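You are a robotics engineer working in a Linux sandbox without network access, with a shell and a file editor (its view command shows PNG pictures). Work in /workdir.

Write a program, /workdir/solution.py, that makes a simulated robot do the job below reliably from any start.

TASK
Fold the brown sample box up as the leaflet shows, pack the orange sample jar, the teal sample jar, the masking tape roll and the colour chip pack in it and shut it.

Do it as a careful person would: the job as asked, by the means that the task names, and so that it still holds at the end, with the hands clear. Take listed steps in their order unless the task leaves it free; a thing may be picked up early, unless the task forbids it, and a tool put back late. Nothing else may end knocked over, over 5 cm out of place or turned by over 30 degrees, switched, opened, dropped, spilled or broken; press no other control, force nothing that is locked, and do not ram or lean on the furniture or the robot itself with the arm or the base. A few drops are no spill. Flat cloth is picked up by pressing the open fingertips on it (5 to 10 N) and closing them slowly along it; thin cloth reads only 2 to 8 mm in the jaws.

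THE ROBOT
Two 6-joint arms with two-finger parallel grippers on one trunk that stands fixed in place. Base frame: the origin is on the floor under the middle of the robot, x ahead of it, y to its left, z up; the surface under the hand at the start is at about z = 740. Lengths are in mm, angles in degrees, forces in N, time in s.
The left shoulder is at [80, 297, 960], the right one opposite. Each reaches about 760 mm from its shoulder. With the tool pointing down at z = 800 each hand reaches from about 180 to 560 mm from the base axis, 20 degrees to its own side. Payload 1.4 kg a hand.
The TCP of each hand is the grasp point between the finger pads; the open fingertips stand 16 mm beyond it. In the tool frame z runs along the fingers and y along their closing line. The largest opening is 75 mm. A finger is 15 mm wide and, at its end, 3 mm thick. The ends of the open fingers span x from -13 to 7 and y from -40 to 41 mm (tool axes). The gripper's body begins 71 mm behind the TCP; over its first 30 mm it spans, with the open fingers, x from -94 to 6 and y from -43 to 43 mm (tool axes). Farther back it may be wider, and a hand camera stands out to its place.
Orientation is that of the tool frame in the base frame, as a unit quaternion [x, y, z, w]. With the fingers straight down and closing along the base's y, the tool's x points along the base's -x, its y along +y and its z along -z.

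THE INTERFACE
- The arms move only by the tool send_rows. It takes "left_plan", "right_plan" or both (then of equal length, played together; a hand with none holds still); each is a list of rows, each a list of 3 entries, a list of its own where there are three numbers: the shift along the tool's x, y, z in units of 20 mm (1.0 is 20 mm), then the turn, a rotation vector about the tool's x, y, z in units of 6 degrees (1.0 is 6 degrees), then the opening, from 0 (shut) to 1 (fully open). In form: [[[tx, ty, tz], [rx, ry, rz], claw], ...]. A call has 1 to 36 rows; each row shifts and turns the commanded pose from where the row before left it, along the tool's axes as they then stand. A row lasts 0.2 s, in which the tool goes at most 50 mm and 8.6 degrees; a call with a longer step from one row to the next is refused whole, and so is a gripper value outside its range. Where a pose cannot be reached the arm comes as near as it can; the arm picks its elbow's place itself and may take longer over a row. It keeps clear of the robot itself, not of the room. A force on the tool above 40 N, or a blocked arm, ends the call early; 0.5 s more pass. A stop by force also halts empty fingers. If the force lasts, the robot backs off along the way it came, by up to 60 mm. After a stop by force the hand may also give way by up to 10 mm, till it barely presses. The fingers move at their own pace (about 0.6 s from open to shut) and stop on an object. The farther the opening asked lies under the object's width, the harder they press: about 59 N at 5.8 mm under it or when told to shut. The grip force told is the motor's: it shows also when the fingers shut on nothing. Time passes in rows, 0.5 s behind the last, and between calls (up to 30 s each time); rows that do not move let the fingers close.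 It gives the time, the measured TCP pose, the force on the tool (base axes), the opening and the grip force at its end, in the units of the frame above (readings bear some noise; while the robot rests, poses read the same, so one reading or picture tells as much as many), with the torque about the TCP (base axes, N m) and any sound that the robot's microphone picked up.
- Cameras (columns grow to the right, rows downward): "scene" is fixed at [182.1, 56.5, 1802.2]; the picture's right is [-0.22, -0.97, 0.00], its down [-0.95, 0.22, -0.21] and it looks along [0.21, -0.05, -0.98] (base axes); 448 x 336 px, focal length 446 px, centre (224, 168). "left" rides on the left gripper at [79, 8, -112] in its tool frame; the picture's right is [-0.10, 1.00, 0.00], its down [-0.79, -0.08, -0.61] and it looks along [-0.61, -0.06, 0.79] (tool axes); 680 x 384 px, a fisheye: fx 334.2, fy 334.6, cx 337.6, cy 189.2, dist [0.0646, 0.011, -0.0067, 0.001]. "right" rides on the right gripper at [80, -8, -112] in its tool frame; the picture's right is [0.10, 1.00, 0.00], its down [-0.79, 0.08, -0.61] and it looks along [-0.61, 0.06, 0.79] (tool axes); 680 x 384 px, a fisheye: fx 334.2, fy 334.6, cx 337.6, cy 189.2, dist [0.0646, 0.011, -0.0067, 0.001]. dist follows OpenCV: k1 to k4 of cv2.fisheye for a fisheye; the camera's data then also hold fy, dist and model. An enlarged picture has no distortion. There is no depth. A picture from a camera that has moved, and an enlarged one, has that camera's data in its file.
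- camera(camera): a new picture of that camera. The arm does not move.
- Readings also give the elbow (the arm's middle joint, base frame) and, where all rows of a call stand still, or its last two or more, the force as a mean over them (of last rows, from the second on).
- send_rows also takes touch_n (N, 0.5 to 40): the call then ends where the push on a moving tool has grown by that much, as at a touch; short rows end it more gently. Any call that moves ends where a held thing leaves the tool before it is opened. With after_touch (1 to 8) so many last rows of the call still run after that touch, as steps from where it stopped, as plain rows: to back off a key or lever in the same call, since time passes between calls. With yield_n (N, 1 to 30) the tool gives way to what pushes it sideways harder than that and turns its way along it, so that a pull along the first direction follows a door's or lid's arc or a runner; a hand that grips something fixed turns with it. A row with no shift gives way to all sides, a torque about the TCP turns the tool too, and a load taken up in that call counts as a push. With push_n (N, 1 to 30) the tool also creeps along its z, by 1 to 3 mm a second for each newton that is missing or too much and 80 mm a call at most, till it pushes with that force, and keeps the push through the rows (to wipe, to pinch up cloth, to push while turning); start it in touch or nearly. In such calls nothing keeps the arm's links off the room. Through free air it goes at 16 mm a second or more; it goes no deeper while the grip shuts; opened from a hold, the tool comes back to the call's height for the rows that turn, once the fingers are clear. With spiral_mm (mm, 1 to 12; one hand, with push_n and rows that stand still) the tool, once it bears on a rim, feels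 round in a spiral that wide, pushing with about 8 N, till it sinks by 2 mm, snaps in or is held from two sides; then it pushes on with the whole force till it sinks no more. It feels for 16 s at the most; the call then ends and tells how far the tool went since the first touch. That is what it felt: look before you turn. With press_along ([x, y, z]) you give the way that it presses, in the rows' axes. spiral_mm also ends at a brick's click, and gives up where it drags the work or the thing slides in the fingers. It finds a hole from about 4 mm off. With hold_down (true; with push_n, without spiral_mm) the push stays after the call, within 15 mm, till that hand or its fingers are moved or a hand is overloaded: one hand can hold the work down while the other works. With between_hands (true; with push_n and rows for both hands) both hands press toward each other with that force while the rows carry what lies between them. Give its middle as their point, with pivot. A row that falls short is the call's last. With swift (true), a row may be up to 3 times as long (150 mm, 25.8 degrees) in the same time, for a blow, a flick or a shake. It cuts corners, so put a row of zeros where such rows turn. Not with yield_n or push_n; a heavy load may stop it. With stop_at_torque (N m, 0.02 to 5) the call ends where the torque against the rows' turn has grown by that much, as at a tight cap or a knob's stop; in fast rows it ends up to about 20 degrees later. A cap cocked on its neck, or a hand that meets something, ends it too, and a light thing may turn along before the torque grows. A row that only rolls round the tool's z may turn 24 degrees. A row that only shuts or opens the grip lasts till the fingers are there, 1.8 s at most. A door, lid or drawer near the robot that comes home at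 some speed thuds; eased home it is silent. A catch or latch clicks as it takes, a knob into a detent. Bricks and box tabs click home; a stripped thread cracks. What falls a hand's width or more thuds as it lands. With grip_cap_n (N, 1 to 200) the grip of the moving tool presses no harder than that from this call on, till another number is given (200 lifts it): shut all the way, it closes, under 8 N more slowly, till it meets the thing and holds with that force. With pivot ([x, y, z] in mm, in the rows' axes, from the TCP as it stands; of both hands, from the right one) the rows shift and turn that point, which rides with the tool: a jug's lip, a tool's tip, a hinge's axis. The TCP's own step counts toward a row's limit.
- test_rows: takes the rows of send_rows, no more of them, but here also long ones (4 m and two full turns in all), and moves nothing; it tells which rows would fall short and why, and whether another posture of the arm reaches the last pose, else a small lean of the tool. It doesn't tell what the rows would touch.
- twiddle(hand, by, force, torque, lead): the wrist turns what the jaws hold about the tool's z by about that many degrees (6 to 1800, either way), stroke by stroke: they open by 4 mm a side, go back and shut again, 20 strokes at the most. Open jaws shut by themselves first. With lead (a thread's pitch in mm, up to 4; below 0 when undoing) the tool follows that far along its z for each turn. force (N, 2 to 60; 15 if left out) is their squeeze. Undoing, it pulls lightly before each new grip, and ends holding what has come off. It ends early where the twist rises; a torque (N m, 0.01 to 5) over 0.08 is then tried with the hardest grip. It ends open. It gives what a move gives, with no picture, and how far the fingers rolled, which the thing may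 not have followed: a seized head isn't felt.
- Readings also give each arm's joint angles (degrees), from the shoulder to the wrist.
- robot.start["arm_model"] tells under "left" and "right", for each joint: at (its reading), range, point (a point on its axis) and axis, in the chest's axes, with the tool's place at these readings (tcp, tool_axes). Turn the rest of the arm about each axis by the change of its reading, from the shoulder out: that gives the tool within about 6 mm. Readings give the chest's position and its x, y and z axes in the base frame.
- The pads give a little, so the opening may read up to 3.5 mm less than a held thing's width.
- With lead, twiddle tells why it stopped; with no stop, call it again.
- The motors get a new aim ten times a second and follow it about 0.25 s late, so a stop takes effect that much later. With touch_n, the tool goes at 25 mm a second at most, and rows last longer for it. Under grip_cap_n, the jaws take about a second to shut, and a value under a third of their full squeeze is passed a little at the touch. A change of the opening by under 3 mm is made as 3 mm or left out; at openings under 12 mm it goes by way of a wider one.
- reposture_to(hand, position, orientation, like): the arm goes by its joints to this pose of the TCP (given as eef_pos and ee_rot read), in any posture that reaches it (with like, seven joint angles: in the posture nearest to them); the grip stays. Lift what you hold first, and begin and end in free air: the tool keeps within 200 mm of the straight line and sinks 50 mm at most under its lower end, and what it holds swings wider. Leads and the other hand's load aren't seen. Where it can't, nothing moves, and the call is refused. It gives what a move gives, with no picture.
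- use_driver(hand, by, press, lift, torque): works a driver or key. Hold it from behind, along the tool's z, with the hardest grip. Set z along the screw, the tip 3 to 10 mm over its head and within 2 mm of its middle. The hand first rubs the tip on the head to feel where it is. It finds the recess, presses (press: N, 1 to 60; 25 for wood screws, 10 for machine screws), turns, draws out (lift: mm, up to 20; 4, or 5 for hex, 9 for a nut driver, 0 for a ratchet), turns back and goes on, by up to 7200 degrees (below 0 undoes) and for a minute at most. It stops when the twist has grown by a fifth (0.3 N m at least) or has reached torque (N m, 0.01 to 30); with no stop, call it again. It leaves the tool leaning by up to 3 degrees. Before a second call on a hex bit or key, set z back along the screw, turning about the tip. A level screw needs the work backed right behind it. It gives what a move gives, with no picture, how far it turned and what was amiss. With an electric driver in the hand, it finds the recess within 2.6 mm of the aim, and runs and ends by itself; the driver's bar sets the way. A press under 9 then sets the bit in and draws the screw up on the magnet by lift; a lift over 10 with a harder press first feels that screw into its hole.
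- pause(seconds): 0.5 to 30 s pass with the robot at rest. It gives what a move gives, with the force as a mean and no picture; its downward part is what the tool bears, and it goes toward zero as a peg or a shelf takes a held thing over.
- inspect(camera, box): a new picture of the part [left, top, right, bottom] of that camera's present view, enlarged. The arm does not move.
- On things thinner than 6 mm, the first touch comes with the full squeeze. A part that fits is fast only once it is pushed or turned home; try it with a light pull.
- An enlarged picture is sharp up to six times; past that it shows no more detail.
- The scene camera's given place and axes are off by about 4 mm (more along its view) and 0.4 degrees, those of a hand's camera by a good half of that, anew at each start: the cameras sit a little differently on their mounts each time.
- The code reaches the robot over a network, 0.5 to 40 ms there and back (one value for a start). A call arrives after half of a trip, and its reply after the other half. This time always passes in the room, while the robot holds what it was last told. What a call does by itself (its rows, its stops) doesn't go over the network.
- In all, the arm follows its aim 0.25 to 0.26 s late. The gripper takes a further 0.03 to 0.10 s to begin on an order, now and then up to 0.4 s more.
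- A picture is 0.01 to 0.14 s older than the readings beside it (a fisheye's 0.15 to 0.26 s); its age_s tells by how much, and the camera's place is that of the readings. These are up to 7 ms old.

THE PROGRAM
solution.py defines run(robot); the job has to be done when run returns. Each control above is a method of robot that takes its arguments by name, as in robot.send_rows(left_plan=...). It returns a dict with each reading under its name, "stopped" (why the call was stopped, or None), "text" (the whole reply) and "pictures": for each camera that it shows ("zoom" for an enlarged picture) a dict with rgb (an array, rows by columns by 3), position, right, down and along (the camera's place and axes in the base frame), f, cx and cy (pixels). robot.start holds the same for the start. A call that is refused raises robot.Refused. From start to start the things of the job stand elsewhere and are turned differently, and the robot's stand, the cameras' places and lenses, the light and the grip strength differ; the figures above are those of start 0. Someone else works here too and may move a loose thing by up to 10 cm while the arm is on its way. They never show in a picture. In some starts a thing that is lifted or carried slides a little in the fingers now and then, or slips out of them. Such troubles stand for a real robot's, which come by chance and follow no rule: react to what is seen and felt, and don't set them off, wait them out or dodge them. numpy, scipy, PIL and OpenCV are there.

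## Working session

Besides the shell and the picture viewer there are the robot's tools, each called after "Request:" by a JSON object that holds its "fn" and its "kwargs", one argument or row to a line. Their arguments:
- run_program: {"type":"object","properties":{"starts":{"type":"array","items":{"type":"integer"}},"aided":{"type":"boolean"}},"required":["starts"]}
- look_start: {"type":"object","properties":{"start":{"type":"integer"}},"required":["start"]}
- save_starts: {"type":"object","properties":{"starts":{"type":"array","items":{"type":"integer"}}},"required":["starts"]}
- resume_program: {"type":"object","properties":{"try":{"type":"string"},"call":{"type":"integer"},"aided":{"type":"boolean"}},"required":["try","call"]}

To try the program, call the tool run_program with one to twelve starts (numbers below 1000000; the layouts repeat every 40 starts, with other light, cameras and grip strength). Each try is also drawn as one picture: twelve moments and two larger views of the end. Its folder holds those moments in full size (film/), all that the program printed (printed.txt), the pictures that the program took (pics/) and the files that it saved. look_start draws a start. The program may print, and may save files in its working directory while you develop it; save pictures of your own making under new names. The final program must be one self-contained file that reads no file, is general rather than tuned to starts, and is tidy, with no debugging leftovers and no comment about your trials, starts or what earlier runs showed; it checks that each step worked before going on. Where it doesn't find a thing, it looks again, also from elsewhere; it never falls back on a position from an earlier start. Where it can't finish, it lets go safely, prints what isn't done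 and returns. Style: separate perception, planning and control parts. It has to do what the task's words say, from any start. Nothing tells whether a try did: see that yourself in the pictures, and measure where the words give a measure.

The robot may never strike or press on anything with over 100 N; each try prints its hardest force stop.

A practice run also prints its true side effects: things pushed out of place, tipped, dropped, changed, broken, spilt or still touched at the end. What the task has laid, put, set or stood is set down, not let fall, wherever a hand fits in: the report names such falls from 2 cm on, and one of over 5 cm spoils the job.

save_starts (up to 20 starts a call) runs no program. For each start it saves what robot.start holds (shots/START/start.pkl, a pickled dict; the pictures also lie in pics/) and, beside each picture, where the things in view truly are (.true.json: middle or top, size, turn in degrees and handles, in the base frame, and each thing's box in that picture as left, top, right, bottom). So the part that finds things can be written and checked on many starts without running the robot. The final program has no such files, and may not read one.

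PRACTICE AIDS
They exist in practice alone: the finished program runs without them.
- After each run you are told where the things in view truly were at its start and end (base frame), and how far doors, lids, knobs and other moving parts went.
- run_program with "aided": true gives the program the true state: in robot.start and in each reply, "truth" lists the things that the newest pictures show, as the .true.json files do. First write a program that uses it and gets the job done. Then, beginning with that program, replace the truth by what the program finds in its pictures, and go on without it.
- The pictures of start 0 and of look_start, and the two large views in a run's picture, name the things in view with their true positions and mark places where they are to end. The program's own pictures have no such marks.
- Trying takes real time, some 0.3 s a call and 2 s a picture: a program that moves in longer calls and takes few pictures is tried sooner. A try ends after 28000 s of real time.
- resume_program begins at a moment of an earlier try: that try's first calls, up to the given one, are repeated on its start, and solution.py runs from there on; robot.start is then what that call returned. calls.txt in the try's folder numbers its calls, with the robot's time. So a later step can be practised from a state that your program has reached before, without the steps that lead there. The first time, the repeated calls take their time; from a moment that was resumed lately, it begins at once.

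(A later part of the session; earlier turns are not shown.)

```bash
cd /workdir && cat fin/d_control.py && cat fin/b_model.py
```

```text
# ---------------------------------------------------------------- control

STIFFNESS = np.array([80, 80, 80, 20, 10, 10.0])
FRICTION = np.array([0.18, 1.1, 0.6, 0.55, 0.6, 0.6])
STRAIGHT = 17.0
EMPTY = 12.0


class Stopped(Failure):
    """An arm met something that it should not have."""


class Dropped(Failure):
    """A thing slipped out of the fingers."""


def give(hand, q, wrench):
    """By how many degrees the joints yield when the tool exerts a wrench."""
    return np.degrees(joint_torques(hand, q, wrench) / STIFFNESS)


class Step:
    """A true tool pose, a jaw opening and the wrench that the tool is to exert there."""

    def __init__(self, T, jaws=None, force=(0, 0, 0), at=None, moment=(0, 0, 0), dwell=0):
        lever = np.zeros(3) if at is None else at - T[:3, 3]
        self.T, self.jaws, self.dwell = T, jaws, dwell
        self.presses = at if force[2] < -5 else None
        self.wrench = np.r_[force, np.cross(lever, force) + moment]


class Move:
    """Steps made in one go. Then, in this order, the arm may settle, work its jaws and wait.

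    A gauged move compares the force felt with the one meant, and makes up for the arm's give till it stops pressing.
    A jerky move is one in which pressing fingertips slide; if that trips the force limit, it is made once more.
    """

    def __init__(self, *steps, stride=25, turn=5, lead=1.0, settle=0, jaws=None, grip=200, wait=0, gauged=False, jerky=False):
        self.steps = [step if isinstance(step, Step) else Step(step) for step in steps]
        self.stride, self.turn, self.lead, self.gauged, self.jerky = stride, turn, lead, gauged, jerky
        self.settle, self.jaws, self.grip, self.wait = settle, jaws, grip, wait


class Arm:
    """Turns true tool poses into rows for one soft arm: its aim leads the goal by the joints' give and friction."""

    def __init__(self, hand, start):
        self.hand = hand
        self.update(start)
        self.calibration = Calibration(hand, inv(self.read) @ View(start['pictures'][hand]).T)
        self.view = self.calibration.correct(start['pictures'][hand], OPEN)
        self.jaws, self.adrift, self.load = min(self.width, OPEN), False, None
        self.resync()

    def update(self, reply):
        get = lambda key: reply[f'{self.hand}_{key}']
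        self.read = pose(get('eef_pos'), Rotation.from_quat(get('ee_rot')).as_matrix())
        self.width, self.force, self.posture = get('width'), np.array(get('ft_force')), list(get('joint angles'))

    def resync(self):
        self.aim, self.goal, self.trim, self.gain = self.read, Step(self.at), np.zeros(6), 1.0

    @property
    def at(self):
        return chain(self.hand, joints(self.hand, self.read) + self.calibration.offset)

    def room(self, T):
        return room(self.hand, T, self.calibration.offset)

    def command(self, q, wrench):
        q = q - self.calibration.offset + self.trim + give(self.hand, q, self.gain * wrench)
        q[2] = max(q[2], STRAIGHT)
        return chain(self.hand, np.clip(q, *LIMITS.T))

    def aims(self, move):
        aims, last = [], joints(self.hand, self.goal.T)
        for step in move.steps:
            self.jaws = self.jaws if step.jaws is None else float(np.clip(step.jaws, 0, OPEN))
            far, angle = gap(self.goal.T, step.T)
            push = np.linalg.norm(step.wrench[:3] - self.goal.wrench[:3])
            count = int(np.ceil(max(far / move.stride, angle / move.turn, push / 5, 0.1)))
            shares = np.arange(1, count + 1) / count
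            if move.settle and step is move.steps[-1] and far > 12:
                shares = np.r_[shares * (far - 9), far - 6, far - 3, far] / far
            for s in shares:
                q = joints(self.hand, blend(self.goal.T, step.T, s))
                self.trim = np.clip(self.trim + 3 * (q - last), -move.lead * FRICTION, move.lead * FRICTION)
                aims.append((self.command(q, (1 - s) * self.goal.wrench + s * step.wrench), self.jaws))
                last = q
            aims += aims[-1:] * step.dwell
            self.goal, self.gain = step, self.gain if step.wrench.any() else 1.0
        return aims

    def correction(self):
        """Aims that overcome the friction which keeps the joints short of the goal."""
        q = joints(self.hand, self.goal.T)
        error = q - joints(self.hand, self.at)
        held = joints(self.hand, self.aim) - joints(self.hand, self.read)
        way = np.sign(error)
        self.trim = np.where(abs(error) > 0.08, way * np.maximum(0.85 * FRICTION, way * held), 0.5 * held)
        return [(self.command(q, self.goal.wrench), self.jaws)] * 2

    def rows(self, aims):
        """Up to a call's worth of rows, each with its aim and the number of aims reached by then."""
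        rows, last = [], self.aim
        for index, (T, jaws) in enumerate(aims):
            far, angle = gap(last, T)
            count, first = int(np.ceil(max(far / 48, angle / 8.3, 0.1))), last
            for s in np.arange(1, count + 1) / count:
                aim = blend(first, T, s)
                D, last = inv(last) @ aim, aim
                row = [(D[:3, 3] / 20).tolist(), (rotvec(D[:3, :3]) / 6).tolist(), jaws / OPEN]
                rows.append((row, aim, index + int(s == 1)))
        return rows[:36]


class Rig:
    """Both arms, the cameras and the microphone."""

    def __init__(self, robot):
        self.robot, self.clicks = robot, 0
        self.arms = {hand: Arm(hand, robot.start) for hand in SIDE}

    def call(self, control, **arguments):
        try:
            reply = getattr(self.robot, control)(**arguments)
        except self.robot.Refused as refusal:
            for arm in self.arms.values():
                arm.goal = Step(arm.at)
            raise Stopped(f'{control} was refused: {refusal}')
        if 'left_eef_pos' in reply:
            for arm in self.arms.values():
                arm.update(reply)
        self.clicks += sum(line.count('click') for line in reply['text'].split('\n') if line.startswith('heard'))
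        return reply

    def send(self, arm, aims, **options):
        """Plays aims. A stop takes both arms' aims back to where they are; a change in the grip is no reason to end."""
        other = next(other for other in self.arms.values() if other is not arm)
        while aims:
            rows, targets, done = zip(*arm.rows(aims))
            reply = self.call('send_rows', **{arm.hand + '_plan': list(rows)}, **options)
            stopped = reply['stopped'] or ('would meet' in reply['text'] and 'it would have met the robot') or ''
            arm.adrift |= bool(stopped) or 'out of reach' in reply['text']
            eased_grip = 'held thing left' in stopped
            if arm.load and eased_grip:
                self.call('pause', seconds=2)
            dropped = arm.load and arm.width < EMPTY
            if dropped or stopped and not eased_grip:
                arm.resync()
            else:
                arm.aim = arm.read if stopped else targets[-1]
            if reply['stopped']:
                self.restore(other, keep=eased_grip or f'({other.hand} hand)' not in reply['text'])
            if dropped:
                thing, arm.load = arm.load, None
                raise Dropped(f'the {thing.name} slipped out of the fingers')
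            if stopped and not eased_grip:
                raise Stopped(f'the {arm.hand} arm was stopped: {stopped}')
            row = re.search(r'stopped in row (\d+)', reply['text'])
            aims = aims[min(done[int(row[1]) - 1 if row else -1], len(aims) - 1) if stopped else done[-1]:]

    def restore(self, arm, keep):
        """After the other arm's stop, an arm that was holding the box presses again."""
        pressing, arm.aim, arm.adrift = arm.aim, arm.read, True
        if keep and arm.goal.wrench.any():
            self.send(arm, [(blend(arm.read, pressing, 0.5), arm.jaws), (pressing, arm.jaws)])
        else:
            arm.resync()

    def make(self, arm, move):
        self.send(arm, arm.aims(move))
        for _ in range(3 if move.settle else 0):
            if gap(arm.at, arm.goal.T)[0] > move.settle:
                self.send(arm, arm.correction())
        if move.gauged:
            meant = arm.goal.wrench[:3]
            arm.gain = np.clip(arm.gain * (meant @ meant) / max(-arm.force @ meant, 1), 0.9, 1.5)
        if move.jaws is not None:
            arm.jaws, arm.load = float(move.jaws), None
            self.send(arm, [(arm.aim, arm.jaws)], grip_cap_n=move.grip)
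        if move.wait:
            self.call('pause', seconds=move.wait)

    def perform(self, hand, *moves):
        for move in moves:
            try:
                self.make(self.arms[hand], move)
            except Stopped:
                if not move.jerky:
                    raise
                self.make(self.arms[hand], move)

    def anchor(self, hand):
        """In free air: gives the arm a known aim again after it fell short of one."""
        arm = self.arms[hand]
        if arm.adrift:
            T = arm.read
            self.call('reposture_to', hand=hand, position=T[:3, 3].tolist(), like=arm.posture,
                      orientation=Rotation.from_matrix(T[:3, :3]).as_quat().tolist())
            arm.resync()
            arm.aim, arm.adrift = T, False

    def look(self, camera):
        """A view taken once the arms have come to rest, without what they hide."""
        self.call('pause', seconds=0.9)
        picture, own = self.call('camera', camera=camera)['pictures'][camera], self.arms.get(camera)
        view = own.calibration.correct(picture, own.width) if own else View(picture)
        for arm in self.arms.values():
            if arm.load:
                view.hide(apply(arm.at, [[0, 0, 8]]), 0.65 * arm.load.length)
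            if arm is not own:
                elbow, wrist = linkage(arm.hand, joints(arm.hand, arm.at))[1][2:4]
                view.hide(hand_points(arm.at, arm.width), 11)
                view.hide(np.linspace(elbow, wrist, 10), 40)
        return view


# ---------------------------------------------------------------- model of the box
# The blank's frame: u across it, v toward the front wall, z = 0 in the middle of the card.
# Parts on the side of negative u, toward the robot, are called near.

CARD = 3.0


def mirrored(half):
    return half + [(-u, v) for u, v in half[::-1]]


def build_panels():
    """name -> (parent, point on the crease, crease axis, outline)."""
    panels = {
        'base': (None, None, None, mirrored([(91.5, -86.6), (91.5, 86.6)])),
        'front': ('base', (0, 86.6), X, mirrored([(91.5, 86.6), (93.3, 93), (93.3, 139.6)])),
        'top': ('front', (0, 139.6), X, mirrored([(89.3, 139.6), (89.0, 146.4)])),
        'inner': ('top', (0, 146.4), X, mirrored([(89.0, 146.4), (86.2, 198.2)])),
        'back': ('base', (0, -86.6), -X, mirrored([(91.8, -139.3), (91.8, -86.6)])),
        'lid': ('back', (0, -139.3), -X, mirrored([(88, -302.5), (88, -139.3)])),
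        'flap': ('lid', (0, -302.5), -X, mirrored([(70.8, -348.2), (82.5, -302.5)])),
    }
    side = [(91.5, -84), (145, -84), (145, 84), (91.5, 84)]
    wing = [(87.1, -296.3), (132.2, -279.3), (132.2, -197), (124, -179.7), (114.8, -164.3), (105.8, -154.5),
            (96.7, -148.3), (87.1, -146.7)]
    ear = [(95.2, 83.3), (143.3, 83.3), (143.3, 123.5), (133.4, 143.6), (95.2, 143.6)]
    for name, s in (('far', 1), ('near', -1)):
        panels[name] = ('base', (91.5 * s, 0), -s * Y, [(s * u, v) for u, v in side][::s])
        panels[name + ' wing'] = ('lid', (87.1 * s, 0), -s * Y, [(s * u, v) for u, v in wing][::s])
        for end, t in (('front', 1), ('back', -1)):
            panels[f'{name} {end} ear'] = (name, (0, 83.3 * t), t * X, [(s * u, t * v) for u, v in ear][::s * t])
    return panels


def panel_planes(outline):
    """Outward normals and offsets of the planes that bound a panel."""
    corners = np.c_[outline, np.zeros(len(outline))]
    normals = unit(np.cross(np.roll(corners, -1, 0) - corners, Z))
    return np.r_[normals, [Z, -Z]], np.r_[(normals * corners).sum(1), CARD / 2, CARD / 2]


PANELS = build_panels()
HINGES = list(PANELS)[1:]
EARS = ('near front ear', 'far front ear', 'near back ear', 'far back ear')
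PLANES = {name: panel_planes(panel[3]) for name, panel in PANELS.items()}


def lineage(name):
    """A panel and all that carry it."""
    return [name] + lineage(PANELS[name][0]) if name else []


def branch(name):
    """A panel and all that it carries."""
    return [other for other in PANELS if name in lineage(other)]


def rest_angle(held):
    """Where a crease springs back to after it was held at an angle."""
    return 0.68 * (held - 16)


def box_pose(x, y, turn):
    return pose([x, y, TABLE + CARD / 2], rot(Z, turn))


class Box:
    """Where the blank lies and how far each crease is folded. The inner wall's angle includes that of the narrow top.

    `swings` lists other angles that creases may have sprung to unseen; the hands keep clear of those too.
    """

    def __init__(self, B, angles=(), swings=()):
        self.B, self.angles, self.swings = B, {**dict.fromkeys(HINGES, 0.0), **dict(angles)}, swings

    def changed(self, B=None, swings=None, **angles):
        return Box(self.B if B is None else B, {**self.angles, **angles}, self.swings if swings is None else swings)

    @property
    def place(self):
        return self.B[0, 3], self.B[1, 3], bearing(*self.B[:2, 0])

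    def at(self, u, v, z=0.0):
        return apply(self.B, [u, v, z])

    def poses(self):
        poses, top = {'base': self.B}, max(0, 0.49 * (self.angles['inner'] - 20))
        angles = {**self.angles, 'top': top, 'inner': self.angles['inner'] - top}
        for name in HINGES:
            parent, point, axis, _ = PANELS[name]
            poses[name] = poses[parent] @ about(np.array([*point, 0.0]), axis, angles[name])
        return poses

    def crease(self, name, along=0.0):
        parent, point, axis, _ = PANELS[name]
        P = self.poses()[parent]
        return apply(P, np.array([*point, 0.0]) + along * np.abs(axis)), P[:3, :3] @ axis

    def carried(self, name, T, **angles):
        """Where a pose that rides on a panel goes when creases turn to new angles."""
        return self.changed(**angles).poses()[name] @ inv(self.poses()[name]) @ T

    def corners(self):
        return np.concatenate([apply(P, np.c_[PANELS[name][3], np.zeros(len(PANELS[name][3]))])
                               for name, P in self.poses().items()])

    def flap_tip(self):
        """The free edge of the tuck flap in the box's frame."""
        return apply(inv(self.B) @ self.poses()['flap'], [0, PANELS['flap'][3][0][1], 0])

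    def is_shut(self):
        _, v, z = self.flap_tip()
        return v < 81 and z < 13

    def clearance(self, points, skip=()):
        """About how far the nearest of some points is from the card."""
        nearest = min((self.changed(swings=(), **swing).clearance(points, skip) for swing in self.swings), default=np.inf)
        for name, P in self.poses().items():
            if name not in skip:
                normals, offsets = PLANES[name]
                nearest = min(nearest, (apply(inv(P), points) @ normals.T - offsets).max(-1).min())
        return nearest


class Thing:
    """A thing to be packed: its size, its spot in the box, the paints of its top, and its pose once it has been seen."""

    def __init__(self, name, length, width, height, spot, pattern):
        self.name, self.length, self.width, self.height = name, length, width, height
        self.spot, self.pattern, self.T = spot, pattern, None

    @property
    def round(self):
        return self.length == self.width

    def placed(self, T):
        other = copy.copy(self)
        other.T = T
        return other

    def clearance(self, points):
        a, b, z = np.moveaxis(apply(inv(self.T), points), -1, 0)
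        aside = np.hypot(a, b) - self.width / 2 if self.round else np.maximum(abs(a) - self.length / 2, abs(b) - self.width / 2)
        return np.maximum(aside, z - self.height).min()

    def lies_in(self, box):
        """Whether it lies in the box, out of the way of the wings and the tuck flap."""
        T = inv(box.B) @ self.T
        half = self.width / 2 if self.round else abs(T[:2, :2]) @ [self.length / 2, self.width / 2]
        return bool(np.all(T[:2, 3] - half > [-84, -82]) and np.all(T[:2, 3] + half < [84, 68]))


def things_to_pack():
    """A pattern lists paints with their weights and the rings (radii) or bars (middle, length, width) that they fill."""
    orange = [('orange', 1, (-1, 18.5)), ('orange', -1, (21, 27)), ('teal', -0.6, (21, 27))]
    teal = [('teal', 1, (-1, 18.5)), ('teal', -1, (21, 27)), ('teal', -0.6, (27, 35))]
    roll = [('cream', 1, (15, 25)), ('cream', -0.6, (-1, 11)), ('cream', -0.4, (29, 34))]
    bars = [part for paint, middle in (('teal', -23), ('yellow', -13), ('pink', -3))
            for part in ((paint, 0.36, (middle, 7, 25)), (paint, -0.6, (17, 28, 34)), (paint, -0.3, (-32, 4, 34)))]
    return [Thing('orange sample jar', 39, 39, 30, (10, -44), orange),
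            Thing('teal sample jar', 39, 39, 30, (-48, -44), teal),
            Thing('masking tape roll', 53, 53, 19, (40, 26), roll),
            Thing('colour chip pack', 64, 36, 18, (-38, 24), bars)]
```

```bash
cd /workdir && cat fin/c_vision.py
```

```text
# ---------------------------------------------------------------- perception

def ramp(x, low, high):
    return np.clip((x - low) / (high - low), 0, 1)


def blur(image, sigma):
    return cv2.GaussianBlur(image.astype(np.float32), (0, 0), sigma)


def sample(image, pixels):
    """Values at pixel positions; zero outside the picture."""
    return ndimage.map_coordinates(image, [pixels[..., 1], pixels[..., 0]], order=1)


class View:
    """A picture with its camera. `free` marks the pixels that no hand hides, `brown` is the card's colour in this camera."""

    def __init__(self, picture, brown=None):
        self.rgb = picture['rgb']
        self.T = pose(picture['position'], Rotation.from_matrix(
            np.column_stack([picture['right'], picture['down'], picture['along']])).as_matrix())
        self.f = np.array([picture['f'], picture.get('fy', picture['f'])])
        self.c = np.array([picture['cx'], picture['cy']]) - 0.5
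        self.dist = picture.get('dist') if picture.get('model') == 'fisheye' else None
        self.free = np.pad(np.ones(np.array(self.rgb.shape[:2]) - 6, np.float32), 3)
        self.brown = brown

    @property
    def eye(self):
        return self.T[:3, 3]

    def project(self, points):
        p = apply(inv(self.T), points)
        if self.dist is None:
            return p[..., :2] / np.maximum(p[..., 2:], 1e-3) * self.f + self.c
        r = np.maximum(np.hypot(p[..., 0], p[..., 1]), 1e-9)
        t = np.minimum(np.arctan2(r, p[..., 2]), 1.6)
        return p[..., :2] * (t * self.stretch(t) / r)[..., None] * self.f + self.c

    def stretch(self, t):
        k, t2 = self.dist, t * t
        return 1 + t2 * (k[0] + t2 * (k[1] + t2 * (k[2] + t2 * k[3])))

    def rays(self, pixels):
        m = (np.asarray(pixels, float) - self.c) / self.f
        if self.dist is None:
            d = np.concatenate([m, np.ones_like(m[..., :1])], -1)
        else:
            t = r = np.maximum(np.hypot(m[..., 0], m[..., 1]), 1e-9)
            for _ in range(8):
                t = r / self.stretch(t)
            d = np.concatenate([m * (np.sin(t) / r)[..., None], np.cos(t)[..., None]], -1)
        return unit(d) @ self.T[:3, :3].T

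    def on_plane(self, pixels, z):
        d = self.rays(pixels)
        return self.eye + d * ((z - self.eye[2]) / d[..., 2:])

    def hide_hand(self, T, width):
        """Marks the fingers and the body of a hand as hidden."""
        profile = [(0, -6), (20, -23), (40, -40), (54, -58), (64, -78), (72, -98), (82, -98)]
        parts = [list(itertools.product((-96, 8), np.linspace(-50, 50, 5), (-64, -100)))]
        for side in (1, -1):
            parts.append([(x, side * (width / 2 + y), TIP - s) for s, back in profile
                          for x in (8, back) for y in (0, 3 + 0.33 * s)])
        mask = np.zeros(self.free.shape, np.uint8)
        for part in parts:
            cv2.fillConvexPoly(mask, cv2.convexHull(self.project(apply(T, part)).astype(np.int32)), 1)
        self.free[cv2.dilate(mask, np.ones((15, 15))) > 0] = 0

    def hide(self, points, radius):
        """Marks balls round some points as hidden."""
        for pixel, far in zip(self.project(points), np.linalg.norm(points - self.eye, axis=1)):
            if abs(pixel).max() < 2000:
                cv2.circle(self.free, pixel.astype(int).tolist(), int(self.f[0] * radius / far), 0, -1)

    def chroma(self):
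        """Logarithms of red over green, of green over blue and of the brightness."""
        level = np.log(blur(self.rgb, 0.6) + 4)
        return level[..., 0] - level[..., 1], level[..., 1] - level[..., 2], level.mean(-1)

    def card_colour(self, blank=None):
        """The usual colour of the brown pixels; given the flat blank, of those that show it."""
        red, yellow, light = self.chroma()
        brown = (red > 0.1) & (red < 0.42) & (yellow > 0.12) & (yellow < 0.55) & (light > 4.2)
        if blank:
            rows, columns = np.indices(brown.shape)
            u, v, _ = np.moveaxis(apply(inv(blank.B), self.on_plane(np.dstack([columns, rows]), TABLE)), -1, 0)
            brown &= (abs(u) < 80) & (v > -330) & (v < 180)
        return (np.median(red[brown]), np.median(yellow[brown])) if brown.sum() > 200 else (0.2, 0.3)


def outline_samples(spacing=5.0):
    """Points along all panels' outlines: panel, place, direction, outward normal, and whether flutes show."""
    rows = []
    for index, (_, _, _, outline) in enumerate(PANELS.values()):
        corners = np.c_[outline, np.zeros(len(outline))]
        for a, b in zip(corners, np.roll(corners, -1, 0)):
            count, along = int(np.linalg.norm(b - a) / spacing), unit(b - a)
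            outward = np.cross(along, Z)
            for s in (np.arange(count) + 0.5) / max(count, 1):
                point = a + s * (b - a)
                joined = any(cv2.pointPolygonTest(np.float32(other[3]), (point + 0.7 * outward)[:2].tolist(), False) > 0
                             for other in PANELS.values())
                rows.append((index, point, along, outward, abs(along[1]) > 0.6 and not joined))
    return [np.array(column) for column in zip(*rows)]


SAMPLES = outline_samples()
CARRIES = np.array([[hinge in lineage(name) for hinge in HINGES] for name in PANELS])


def first_hit(poses, eye, points):
    """Where each ray from the eye meets the card, as a share of the way to its point (inf: nowhere), and its normal there."""
    shares = []
    for name, (normals, offsets) in PLANES.items():
        P = poses[name]
        turned = normals @ P[:3, :3].T
        rate = turned @ (points - eye).T
        share = (offsets - turned @ (eye - P[:3, 3]))[:, None] / np.where(abs(rate) < 1e-9, 1e-9, rate)
        enter, leave = np.where(rate < 0, share, 0).max(0), np.where(rate >= 0, share, np.inf).min(0)
        shares.append(np.where(enter < leave, enter, np.inf))
    return np.min(shares, 0), np.array([poses[name][:3, 2] for name in PLANES])[np.argmin(shares, 0)]


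OUTLINE, SHADE, FLUTES = range(3)


class Marks:
    """What a picture should show of a box: its outline, edges before card of another shade, and dark flutes."""

    def __init__(self, view, box, every=1):
        poses = box.poses()
        panel, point, along, outward, fluted = (column[::every] for column in SAMPLES)
        P = np.array(list(poses.values()))[panel]
        turn = lambda vectors: np.einsum('nij,nj->ni', P[:, :3, :3], vectors)
        point, along, outward, up = turn(point) + P[:, :3, 3], turn(along), turn(outward), P[:, :3, 2]
        sight, distance = unit(view.eye - point), np.linalg.norm(view.eye - point, axis=1)
        facing, above = (sight * outward).sum(1), (sight * up).sum(1)
        face = np.where(facing > 0, -np.sign(above), np.sign(above))[:, None] * up
        rim, away = point + CARD / 2 * face, outward + face
        seen = np.flatnonzero(sample(view.free, view.project(point)) > 0.9)
        probes = np.r_[(rim + 0.4 * away)[seen], (rim + 3 * away)[seen], (point + 0.4 * outward)[seen]]
        share, behind = first_hit(poses, view.eye, probes)
        beside, beyond, edge = (share.reshape(3, -1) - 1) * distance[seen]
        unlike = abs((behind[len(seen):2 * len(seen)] * up[seen]).sum(1)) < 0.8
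        flutes = (fluted & (facing * CARD * view.f[0] / distance > 3))[seen] & (edge > 0)
        kinds = [np.isinf(beside) & np.isinf(beyond),
                 np.isfinite(beside + beyond) & (beside > 6) & (beyond > 6) & unlike & ~flutes, flutes]
        self.kind, index = np.nonzero(kinds)
        index = seen[index]
        self.panel, self.point = panel[index], np.where(self.kind[:, None] == FLUTES, point[index], rim[index])
        self.pixel = view.project(self.point)
        across = unit(view.project(self.point + along[index]) - self.pixel) @ [[0, 1], [-1, 0]]
        outside = view.project(self.point + 0.4 * away[index]) - self.pixel
        self.normal = across * np.sign((across * outside).sum(1))[:, None]
        self.view, self.poses = view, poses

    def jacobian(self):
        """Pixels that each mark moves across itself for each mm and degree of the box's numbers."""
        pull = np.stack([((self.view.project(self.point + 0.1 * axis) - self.pixel) * self.normal).sum(1) * 10
                         for axis in (X, Y, Z)], 1)
        moment, B = np.cross(self.point, pull), self.poses['base']
        swing = lambda point, axis: (moment @ axis - pull @ np.cross(axis, point)) * np.pi / 180
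        columns = list((pull @ B[:3, :3]).T) + [swing(B[:3, 3], axis) for axis in B[:3, :3].T]
        for name, carried in zip(HINGES, CARRIES[self.panel].T):
            _, point, axis, _ = PANELS[name]
            columns.append(carried * swing(apply(self.poses[name], [*point, 0]), self.poses[name][:3, :3] @ axis))
        return np.array(columns).T


ADRIFT, LEVEL, MEASURED = [20, 20, 20, 8, 8, 8], [20, 20, 1.2, 0.3, 0.3, 8], [2.5, 2.5, 1.5, 0.3, 0.3, 0.7]


def foreknowledge(loose, spread=LEVEL):
    """What is known of the box's pose and creases before a picture, as an information matrix."""
    return np.diag(np.array(spread + [12 if name in loose else 1 for name in HINGES], float) ** -2)


class Sight:
    """Fits the model of the box to one picture."""

    def __init__(self, view):
        self.view = view
        red, yellow, light = view.chroma()
        usual = view.brown or view.card_colour()
        red, yellow = red - usual[0], yellow - usual[1]
        self.card = (ramp(red, -0.2, -0.04) * ramp(yellow - 1.5 * np.maximum(red, 0), 0.55, 0.3)).astype(np.float32)
        filled = cv2.morphologyEx(light, cv2.MORPH_CLOSE, np.ones((7, 7)))
        self.holes = ramp(filled - light, 0.12, 0.6) * ramp(blur(self.card, 0.8), 0.3, 0.6)
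        self.light, self.blurred = light, {}

    def response(self, marks, pixels, scale):
        """How well pixels (marks by alternatives) show their marks, from 0 to 1."""
        if scale not in self.blurred:
            sigma = max(scale, 1.2)
            self.blurred[scale] = (blur(self.card, 0.6 * scale), blur(self.light, 0.6 * scale),
                                   blur(self.holes, sigma) * (1.5 + 1.2 * sigma))
        card, light, holes = self.blurred[scale]
        step = 1.3 * scale * marks.normal[:, None]
        inner, outer, response = pixels - step, pixels + step, np.zeros(pixels.shape[:2])
        outline, shade, flutes = (marks.kind == kind for kind in (OUTLINE, SHADE, FLUTES))
        inside, outside = sample(card, inner), sample(card, outer)
        contrast = abs(sample(light, inner) - sample(light, outer))
        response[outline] = (inside - outside + 0.7 * inside * ramp(outside, 0.3, 0.6) * contrast / (contrast + 0.25))[outline]
        response[shade] = (contrast / (contrast + 0.12) * ramp((inside + outside) / 2, 0.5, 0.8))[shade]
        response[flutes] = np.tanh(sample(holes, pixels[flutes]))
        return response

    def merit(self, marks, pixels, scale):
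        shown = sample(self.view.free, pixels) > 0.9
        return ((self.response(marks, pixels, scale) - 0.3) * shown).sum(0)

    def seek_place(self, box, reach, turn, scale):
        """The best place on the table within a reach and a turn of the present one."""
        marks = Marks(self.view, box, every=2)
        spacing = scale * np.linalg.norm(self.view.eye - box.at(0, 0)) / self.view.f[0]
        steps = lambda limit, step: np.linspace(-limit, limit, 2 * int(limit / step + 1) + 1)
        shifts = np.array(list(itertools.product(steps(reach, spacing), steps(reach, spacing), [0])))
        middle, found = marks.point.mean(0) if len(marks.point) else box.at(0, 0), []
        for angle in steps(turn, 0.35 * spacing):
            D = about(middle, Z, angle)
            merit = self.merit(marks, self.view.project(apply(D, marks.point)[:, None] + shifts), scale)
            merit -= 0.5 * (np.linalg.norm(shifts, axis=1) / reach + abs(angle) / turn)
            found.append((merit.max(), angle, pose(shifts[merit.argmax()]) @ D))
        return box.changed(max(found, key=lambda entry: entry[:2])[2] @ box.B)

    def seek_angles(self, box, ranges, earlier):
        """The best angles of some creases by this picture and earlier ones, each with the pose that it gave the box."""
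        def merit(angles):
            marks = [(sight, Marks(sight.view, box.changed(B, **angles), every=2)) for sight, B in [(self, box.B), *earlier]]
            return (sum(sight.merit(each, each.pixel[:, None], 3)[0] for sight, each in marks)
                    - 0.01 * sum(abs(angle - box.angles[name]) for name, angle in angles.items()))

        angles = {name: box.angles[name] for name in ranges}
        for name, (low, high) in list(ranges.items()) * min(len(ranges), 2):
            step = 2 if name in ('back', 'lid') else 4
            angles = max(({**angles, name: angle} for angle in np.arange(low, high + step, step)), key=merit)
        return box.changed(**angles)

    def locate(self, box, loose, ranges, earlier=()):
        """Finds the box, first near where it is expected; `ranges` gives creases that may be anywhere between two angles."""
        fits, guesses = [], [box]
        if len(ranges) > 1:
            guesses += [box.changed(**dict(zip(ranges, angles)))
                        for angles in itertools.product(*(np.linspace(*span, 4)[1:3] for span in ranges.values()))]
        for wide in (False, True):
            if not any(fit.share() > 0.72 for fit in fits):
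                places = [self.seek_place(self.seek_place(guess, 120, 30, 12) if wide else guess, 18, 6, 5) for guess in guesses]
                states = places[:1] + [self.seek_angles(placed, ranges, earlier) for placed in places if ranges]
                fits += [self.refine(state, loose) for state in states]
        return max(fits, key=lambda fit: fit.found.sum() - 0.7 * len(fit.found))

    def locate_flat(self, box, wide):
        """Finds the flat blank when the camera's height and tilt are in doubt too."""
        if wide:
            box = self.seek_place(box, 120, 20, 14)
        return self.refine(self.seek_place(box, 25, 6, 7), spread=ADRIFT, radii=(24, 16, 10, 6, 4, 3, 2))

    def refine(self, box, loose=(), spread=LEVEL, radii=(8, 5, 3, 2)):
        """Least squares on the marks."""
        prior = foreknowledge(loose, spread)
        total = np.zeros(len(prior))
        for radius in radii:
            marks = Marks(self.view, box)
            offsets = np.arange(-radius, radius + 0.1, 0.25)
            pixels = marks.pixel[:, None] + offsets[:, None] * marks.normal[:, None]
            response = self.response(marks, pixels, 1) * (sample(self.view.free, pixels) > 0.9)
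            best = (response * (1 - 0.3 * (offsets / radius) ** 2)).argmax(1)
            near = np.maximum(response - 0.7 * response[np.arange(len(best)), best, None], 0)
            near *= abs(offsets - offsets[best, None]) < 2.1
            miss = (near * offsets).sum(1) / np.maximum(near.sum(1), 1e-9)
            trust = ramp(response.max(1), 0.25, 0.6) * np.where(marks.kind == OUTLINE, 1, 0.6)
            J, change = marks.jacobian(), np.zeros(len(prior))
            for _ in range(6):
                weight = trust / (1 + ((miss - J @ change) / (0.3 + 0.2 * radius)) ** 2)
                information = J.T @ (J * weight[:, None]) + prior
                change = np.linalg.solve(information, J.T @ (weight * miss) - prior @ total)
            total += change
            box = Box(box.B @ nudge(change), {name: box.angles[name] + turn for name, turn in zip(HINGES, change[6:])})
        found = (trust > 0.2) & (abs(miss - J @ change) < 1.3)
        return Fit(box, np.linalg.inv(information), marks.panel, found)


class Fit:
    """A box as fitted to a picture."""

    def __init__(self, box, covariance, panels, found):
        self.box, self.covariance, self.panels, self.found = box, covariance, panels, found

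    def share(self, name=None):
        """Share of the marks that were found: of all, or of those that a crease carries."""
        chosen = CARRIES[self.panels, HINGES.index(name)] if name else np.ones(len(self.found), bool)
        return self.found[chosen].sum() / (chosen.sum() + 2)

    def spread(self, name):
        index = 6 + HINGES.index(name)
        return np.sqrt(self.covariance[index, index])

    @property
    def firm(self):
        deviation = np.sqrt(np.diag(self.covariance))
        return self.share() > 0.55 and deviation[:2].max() < 1.5 and deviation[5] < 0.7


GRID = 5.0
MAP_X, MAP_Y = np.arange(50, 900, GRID), np.arange(-800, 600, GRID)


def top_map(view, image, z=TABLE):
    """An image of a view laid out on a level plane, rows along x and columns along y."""
    points = np.stack(np.broadcast_arrays(MAP_X[:, None], MAP_Y, z), -1)
    return sample(image * view.free, view.project(points))


def find_blank(view):
    """The flat blank's likeliest places in a picture of the whole table, best first."""
    card = 2 * top_map(view, Sight(view).card).astype(np.float32) - 0.7
    found = []
    for turn in range(-70, 71, 2):
        shape = np.zeros((161, 161), np.uint8)
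        for panel in PANELS.values():
            corners = np.array(panel[3]) @ rot(Z, turn)[:2, :2].T / GRID + 80
            cv2.fillConvexPoly(shape, np.round(corners[:, ::-1] * 16).astype(np.int32), 1, shift=4)
        template = 3.0 * shape - 2.0 * cv2.dilate(shape, np.ones((9, 9)))
        merit = cv2.filter2D(card, -1, template, borderType=cv2.BORDER_CONSTANT)
        i, j = np.unravel_index(merit.argmax(), merit.shape)
        found.append((merit[i, j] / shape.sum(), MAP_X[i], MAP_Y[j], turn))
    return [Box(box_pose(*entry[1:])) for entry in sorted(found, reverse=True)]


def largest_patch(mask):
    labels, count = ndimage.label(mask)
    return labels == 1 + np.argmax(np.bincount(labels.ravel(), minlength=2)[1:]) if count else mask


class Table:
    """The free part of the table: bounded by its front edge, the right edge of the mat, and the tray."""

    def __init__(self, views):
        green = blue = False
        for view in views:
            red, yellow, light = view.chroma()
            steep = np.hypot(MAP_X[:, None] - view.eye[0], MAP_Y - view.eye[1]) < 2.2 * (view.eye[2] - TABLE)
            green |= steep & (top_map(view, (red < -0.22) & (yellow > 0.08) & (yellow < 0.5) & (light > 3.3)) > 0.5)
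            blue |= steep & (top_map(view, (red < -0.22) & (yellow < -0.25) & (light > 3.0), TABLE + 8) > 0.5)
        green, blue = (ndimage.binary_opening(mask, np.ones((3, 3))) for mask in (green, blue))
        rows, columns = np.flatnonzero(green.sum(1) * GRID > 70), np.flatnonzero(green.sum(0) * GRID > 70)
        i, j = np.nonzero(largest_patch(ndimage.binary_closing(blue, np.ones((5, 5)))))
        if min(len(rows), len(columns)) * GRID < 200 or len(i) * GRID ** 2 < 12000:
            raise Failure('the mat or the tray was not found')
        self.edge, self.right = MAP_X[rows[0]] - 30, MAP_Y[columns[0]]
        self.tray = cv2.boxPoints(cv2.minAreaRect(np.float32(np.c_[MAP_X[i], MAP_Y[j]]))).astype(float)

    def trespass(self, points):
        """How far sets of points reach beyond the free part, at the back or toward the tray."""
        normals, offsets = panel_planes(self.tray)
        from_tray = (points[..., :2] @ normals[:4, :2].T - offsets[:4]).max(-1)
        return np.maximum(points[..., 0] - self.edge - 380, 28 - from_tray).max(-1)


PAINTS = {'orange': (0.62, 0.9, 0.17, 0.4), 'teal': (-0.95, 0.0, 0.35, 0.14), 'cream': (0.1, 0.32, 0.08, 0.13),
          'yellow': (0.15, 1.3, 0.16, 0.45), 'pink': (0.42, -0.13, 0.16, 0.16)}


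def paint_map(paint, red, yellow, light):
    """How much a map shows of a paint on a top face, which is brighter than the sides next to it, however vivid it is."""
    usual_red, usual_yellow, red_range, yellow_range = PAINTS[paint]
    like = ramp(np.hypot((red.clip(-1, 0.68) - usual_red) / red_range, (yellow.clip(-1, 1.15) - usual_yellow) / yellow_range), 2, 1)
    brightest = ndimage.maximum_filter(blur(light * (like > 0.5), 1.5), 31)
    return like * ramp(light - brightest, -0.4, -0.15)


def pattern_kernel(thing, paint, turn, step, foot):
    """Weights with which one paint counts around the middle of a thing's top; its side, down to the foot, is left out."""
    x, y = np.mgrid[-24:25, -24:25] * step
    a, b, r, kernel = x * cos(turn) + y * sin(turn), y * cos(turn) - x * sin(turn), np.hypot(x, y), 0
    down = np.clip((x * foot[0] + y * foot[1]) / (foot @ foot + 1e-9), 0, 1)
    side = (np.hypot(x - down * foot[0], y - down * foot[1]) < thing.width / 2) & (r > thing.width / 2)
    for _, weight, shape in (part for part in thing.pattern if part[0] == paint):
        if len(shape) == 2:
            depth = np.where(side, -step, np.minimum(r - shape[0], shape[1] - r))
        else:
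            depth = np.minimum(shape[1] / 2 - abs(a - shape[0]), shape[2] / 2 - abs(b))
        region = ramp(depth, -step / 2, step / 2)
        kernel = kernel + weight * region / region.sum()
    return kernel


def seek_thing(view, thing, box, middle, reach):
    """The best match of a thing's top within a reach of a point: its merit, up to 1, and the thing's pose."""
    step, floor = 1.5, TABLE + CARD
    span = (np.arange(3 * int(reach / 2.25 + 16)) + 0.5) * step - reach - 36
    points = np.stack(np.broadcast_arrays(middle[0] + span[:, None], middle[1] + span, floor + thing.height), -1)
    pixels = view.project(points)
    unhidden = first_hit(box.poses(), view.eye, points[1::3, 1::3].reshape(-1, 3))[0] > 1
    free = sample(view.free, pixels) * unhidden.reshape(len(span) // 3, -1).repeat(3, 0).repeat(3, 1)
    chroma = [sample(image, pixels) for image in view.chroma()]
    maps = {part[0]: np.float32(paint_map(part[0], *chroma) * free + 0.25 * (1 - free)) for part in thing.pattern}
    found, foot = [], (view.eye - middle)[:2] * thing.height / (view.eye[2] - floor)
    for turn in (0,) if thing.round else range(0, 360, 4):
        merit = sum(cv2.filter2D(image, -1, pattern_kernel(thing, paint, turn, step, foot)) for paint, image in maps.items())
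        index = np.unravel_index(merit.argmax(), merit.shape)
        found.append((merit[index], turn, pose([*points[index][:2], floor], rot(Z, turn))))
    return max(found, key=lambda entry: entry[:2])[::2]


class Fingertip:
    """One open fingertip as its hand's camera shows it: dark against the brightest ground seen so far."""

    def __init__(self, side, mount):
        self.middle = np.array([2.8, 39.8 * side, 12.0])
        sight = unit(self.middle - mount[:3, 3])
        up = unit(Z - sight * sight[2])
        across, down = np.meshgrid(np.arange(-18, 18, 0.25), np.arange(15, -19, -0.25))
        self.points = apply(inv(mount), self.middle + across[..., None] * np.cross(up, sight) + down[..., None] * up)
        self.patch = 0

    def add(self, view):
        self.patch = np.maximum(self.patch, sample(blur(view.rgb[..., 0], 0.5), view.project(apply(view.T, self.points))))
        dark = largest_patch(self.patch < np.percentile(self.patch, [8, 60]).mean())
        self.ray = unit(self.points[dark & (np.cumsum(dark.sum(1)) < 800)[:, None]].mean(0))

    def miss(self, mount):
        return np.cross(mount[:3, :3] @ self.ray, self.middle - mount[:3, 3])


class Calibration:
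    """Joint offsets and camera mount of one arm, from its pictures of the blank and of its own fingertips."""

    def __init__(self, hand, mount):
        self.hand, self.given, self.mount = hand, mount, mount
        self.numbers, self.samples, self.places, self.browns = np.zeros(12), [], [], []
        self.tips = [Fingertip(side, mount) for side in (1, -1)]

    @property
    def offset(self):
        return self.numbers[:6]

    def correct(self, picture, width):
        """The view of a picture from where the camera truly was."""
        view = View(picture, tuple(np.median(self.browns, 0)) if self.browns else None)
        view.q = joints(self.hand, view.T @ inv(self.given))
        T = chain(self.hand, view.q + self.offset)
        view.T = T @ self.mount
        view.hide_hand(T, width)
        return view

    def begin(self, box, doubt):
        """The pictures that follow show the blank at one place, known so far to within some mm."""
        self.places.append((np.array(box.place), doubt * np.array([1, 1, 0.2])))

    def add(self, view, fit):
        """Takes in a picture and gives the place of the blank."""
        B = fit.box.B
        _, points, directions = linkage(self.hand, view.q + self.offset)
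        play = 0.2 * np.c_[np.cross(directions, B[:3, 3] - points) @ B[:3, :3] * np.pi / 180, directions @ B[:3, :3]]
        covariance = fit.covariance[:6, :6] + play.T @ play + np.diag([0.3] * 3 + [0.1] * 3) ** 2
        self.samples.append((view.q, inv(view.T) @ B, np.linalg.inv(np.linalg.cholesky(covariance)), len(self.places) - 1))
        guess, doubt = (np.array(column) for column in zip(*self.places))
        self.browns.append(view.card_colour(fit.box))
        for tip in self.tips:
            tip.add(view)

        def misses(x):
            places, mount = x[12:].reshape(-1, 3), self.given @ nudge(x[6:12])
            rows = [x[:12] / np.repeat([3, 2, 0.3], [6, 3, 3]), ((places - guess) / doubt).ravel()]
            rows += [tip.miss(mount) / 0.25 for tip in self.tips if len(self.samples) > 2]
            for q, seen, weight, index in self.samples:
                E = inv(box_pose(*places[index])) @ chain(self.hand, q + x[:6]) @ mount @ seen
                rows.append(weight @ np.r_[E[:3, 3], rotvec(E[:3, :3])])
            return np.concatenate(rows)

        x = least_squares(misses, np.r_[self.numbers, guess.ravel()], loss='soft_l1', f_scale=2, ftol=1e-4).x
        self.numbers, self.mount = x[:12], self.given @ nudge(x[6:12])
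        return Box(box_pose(*x[-3:]))
```

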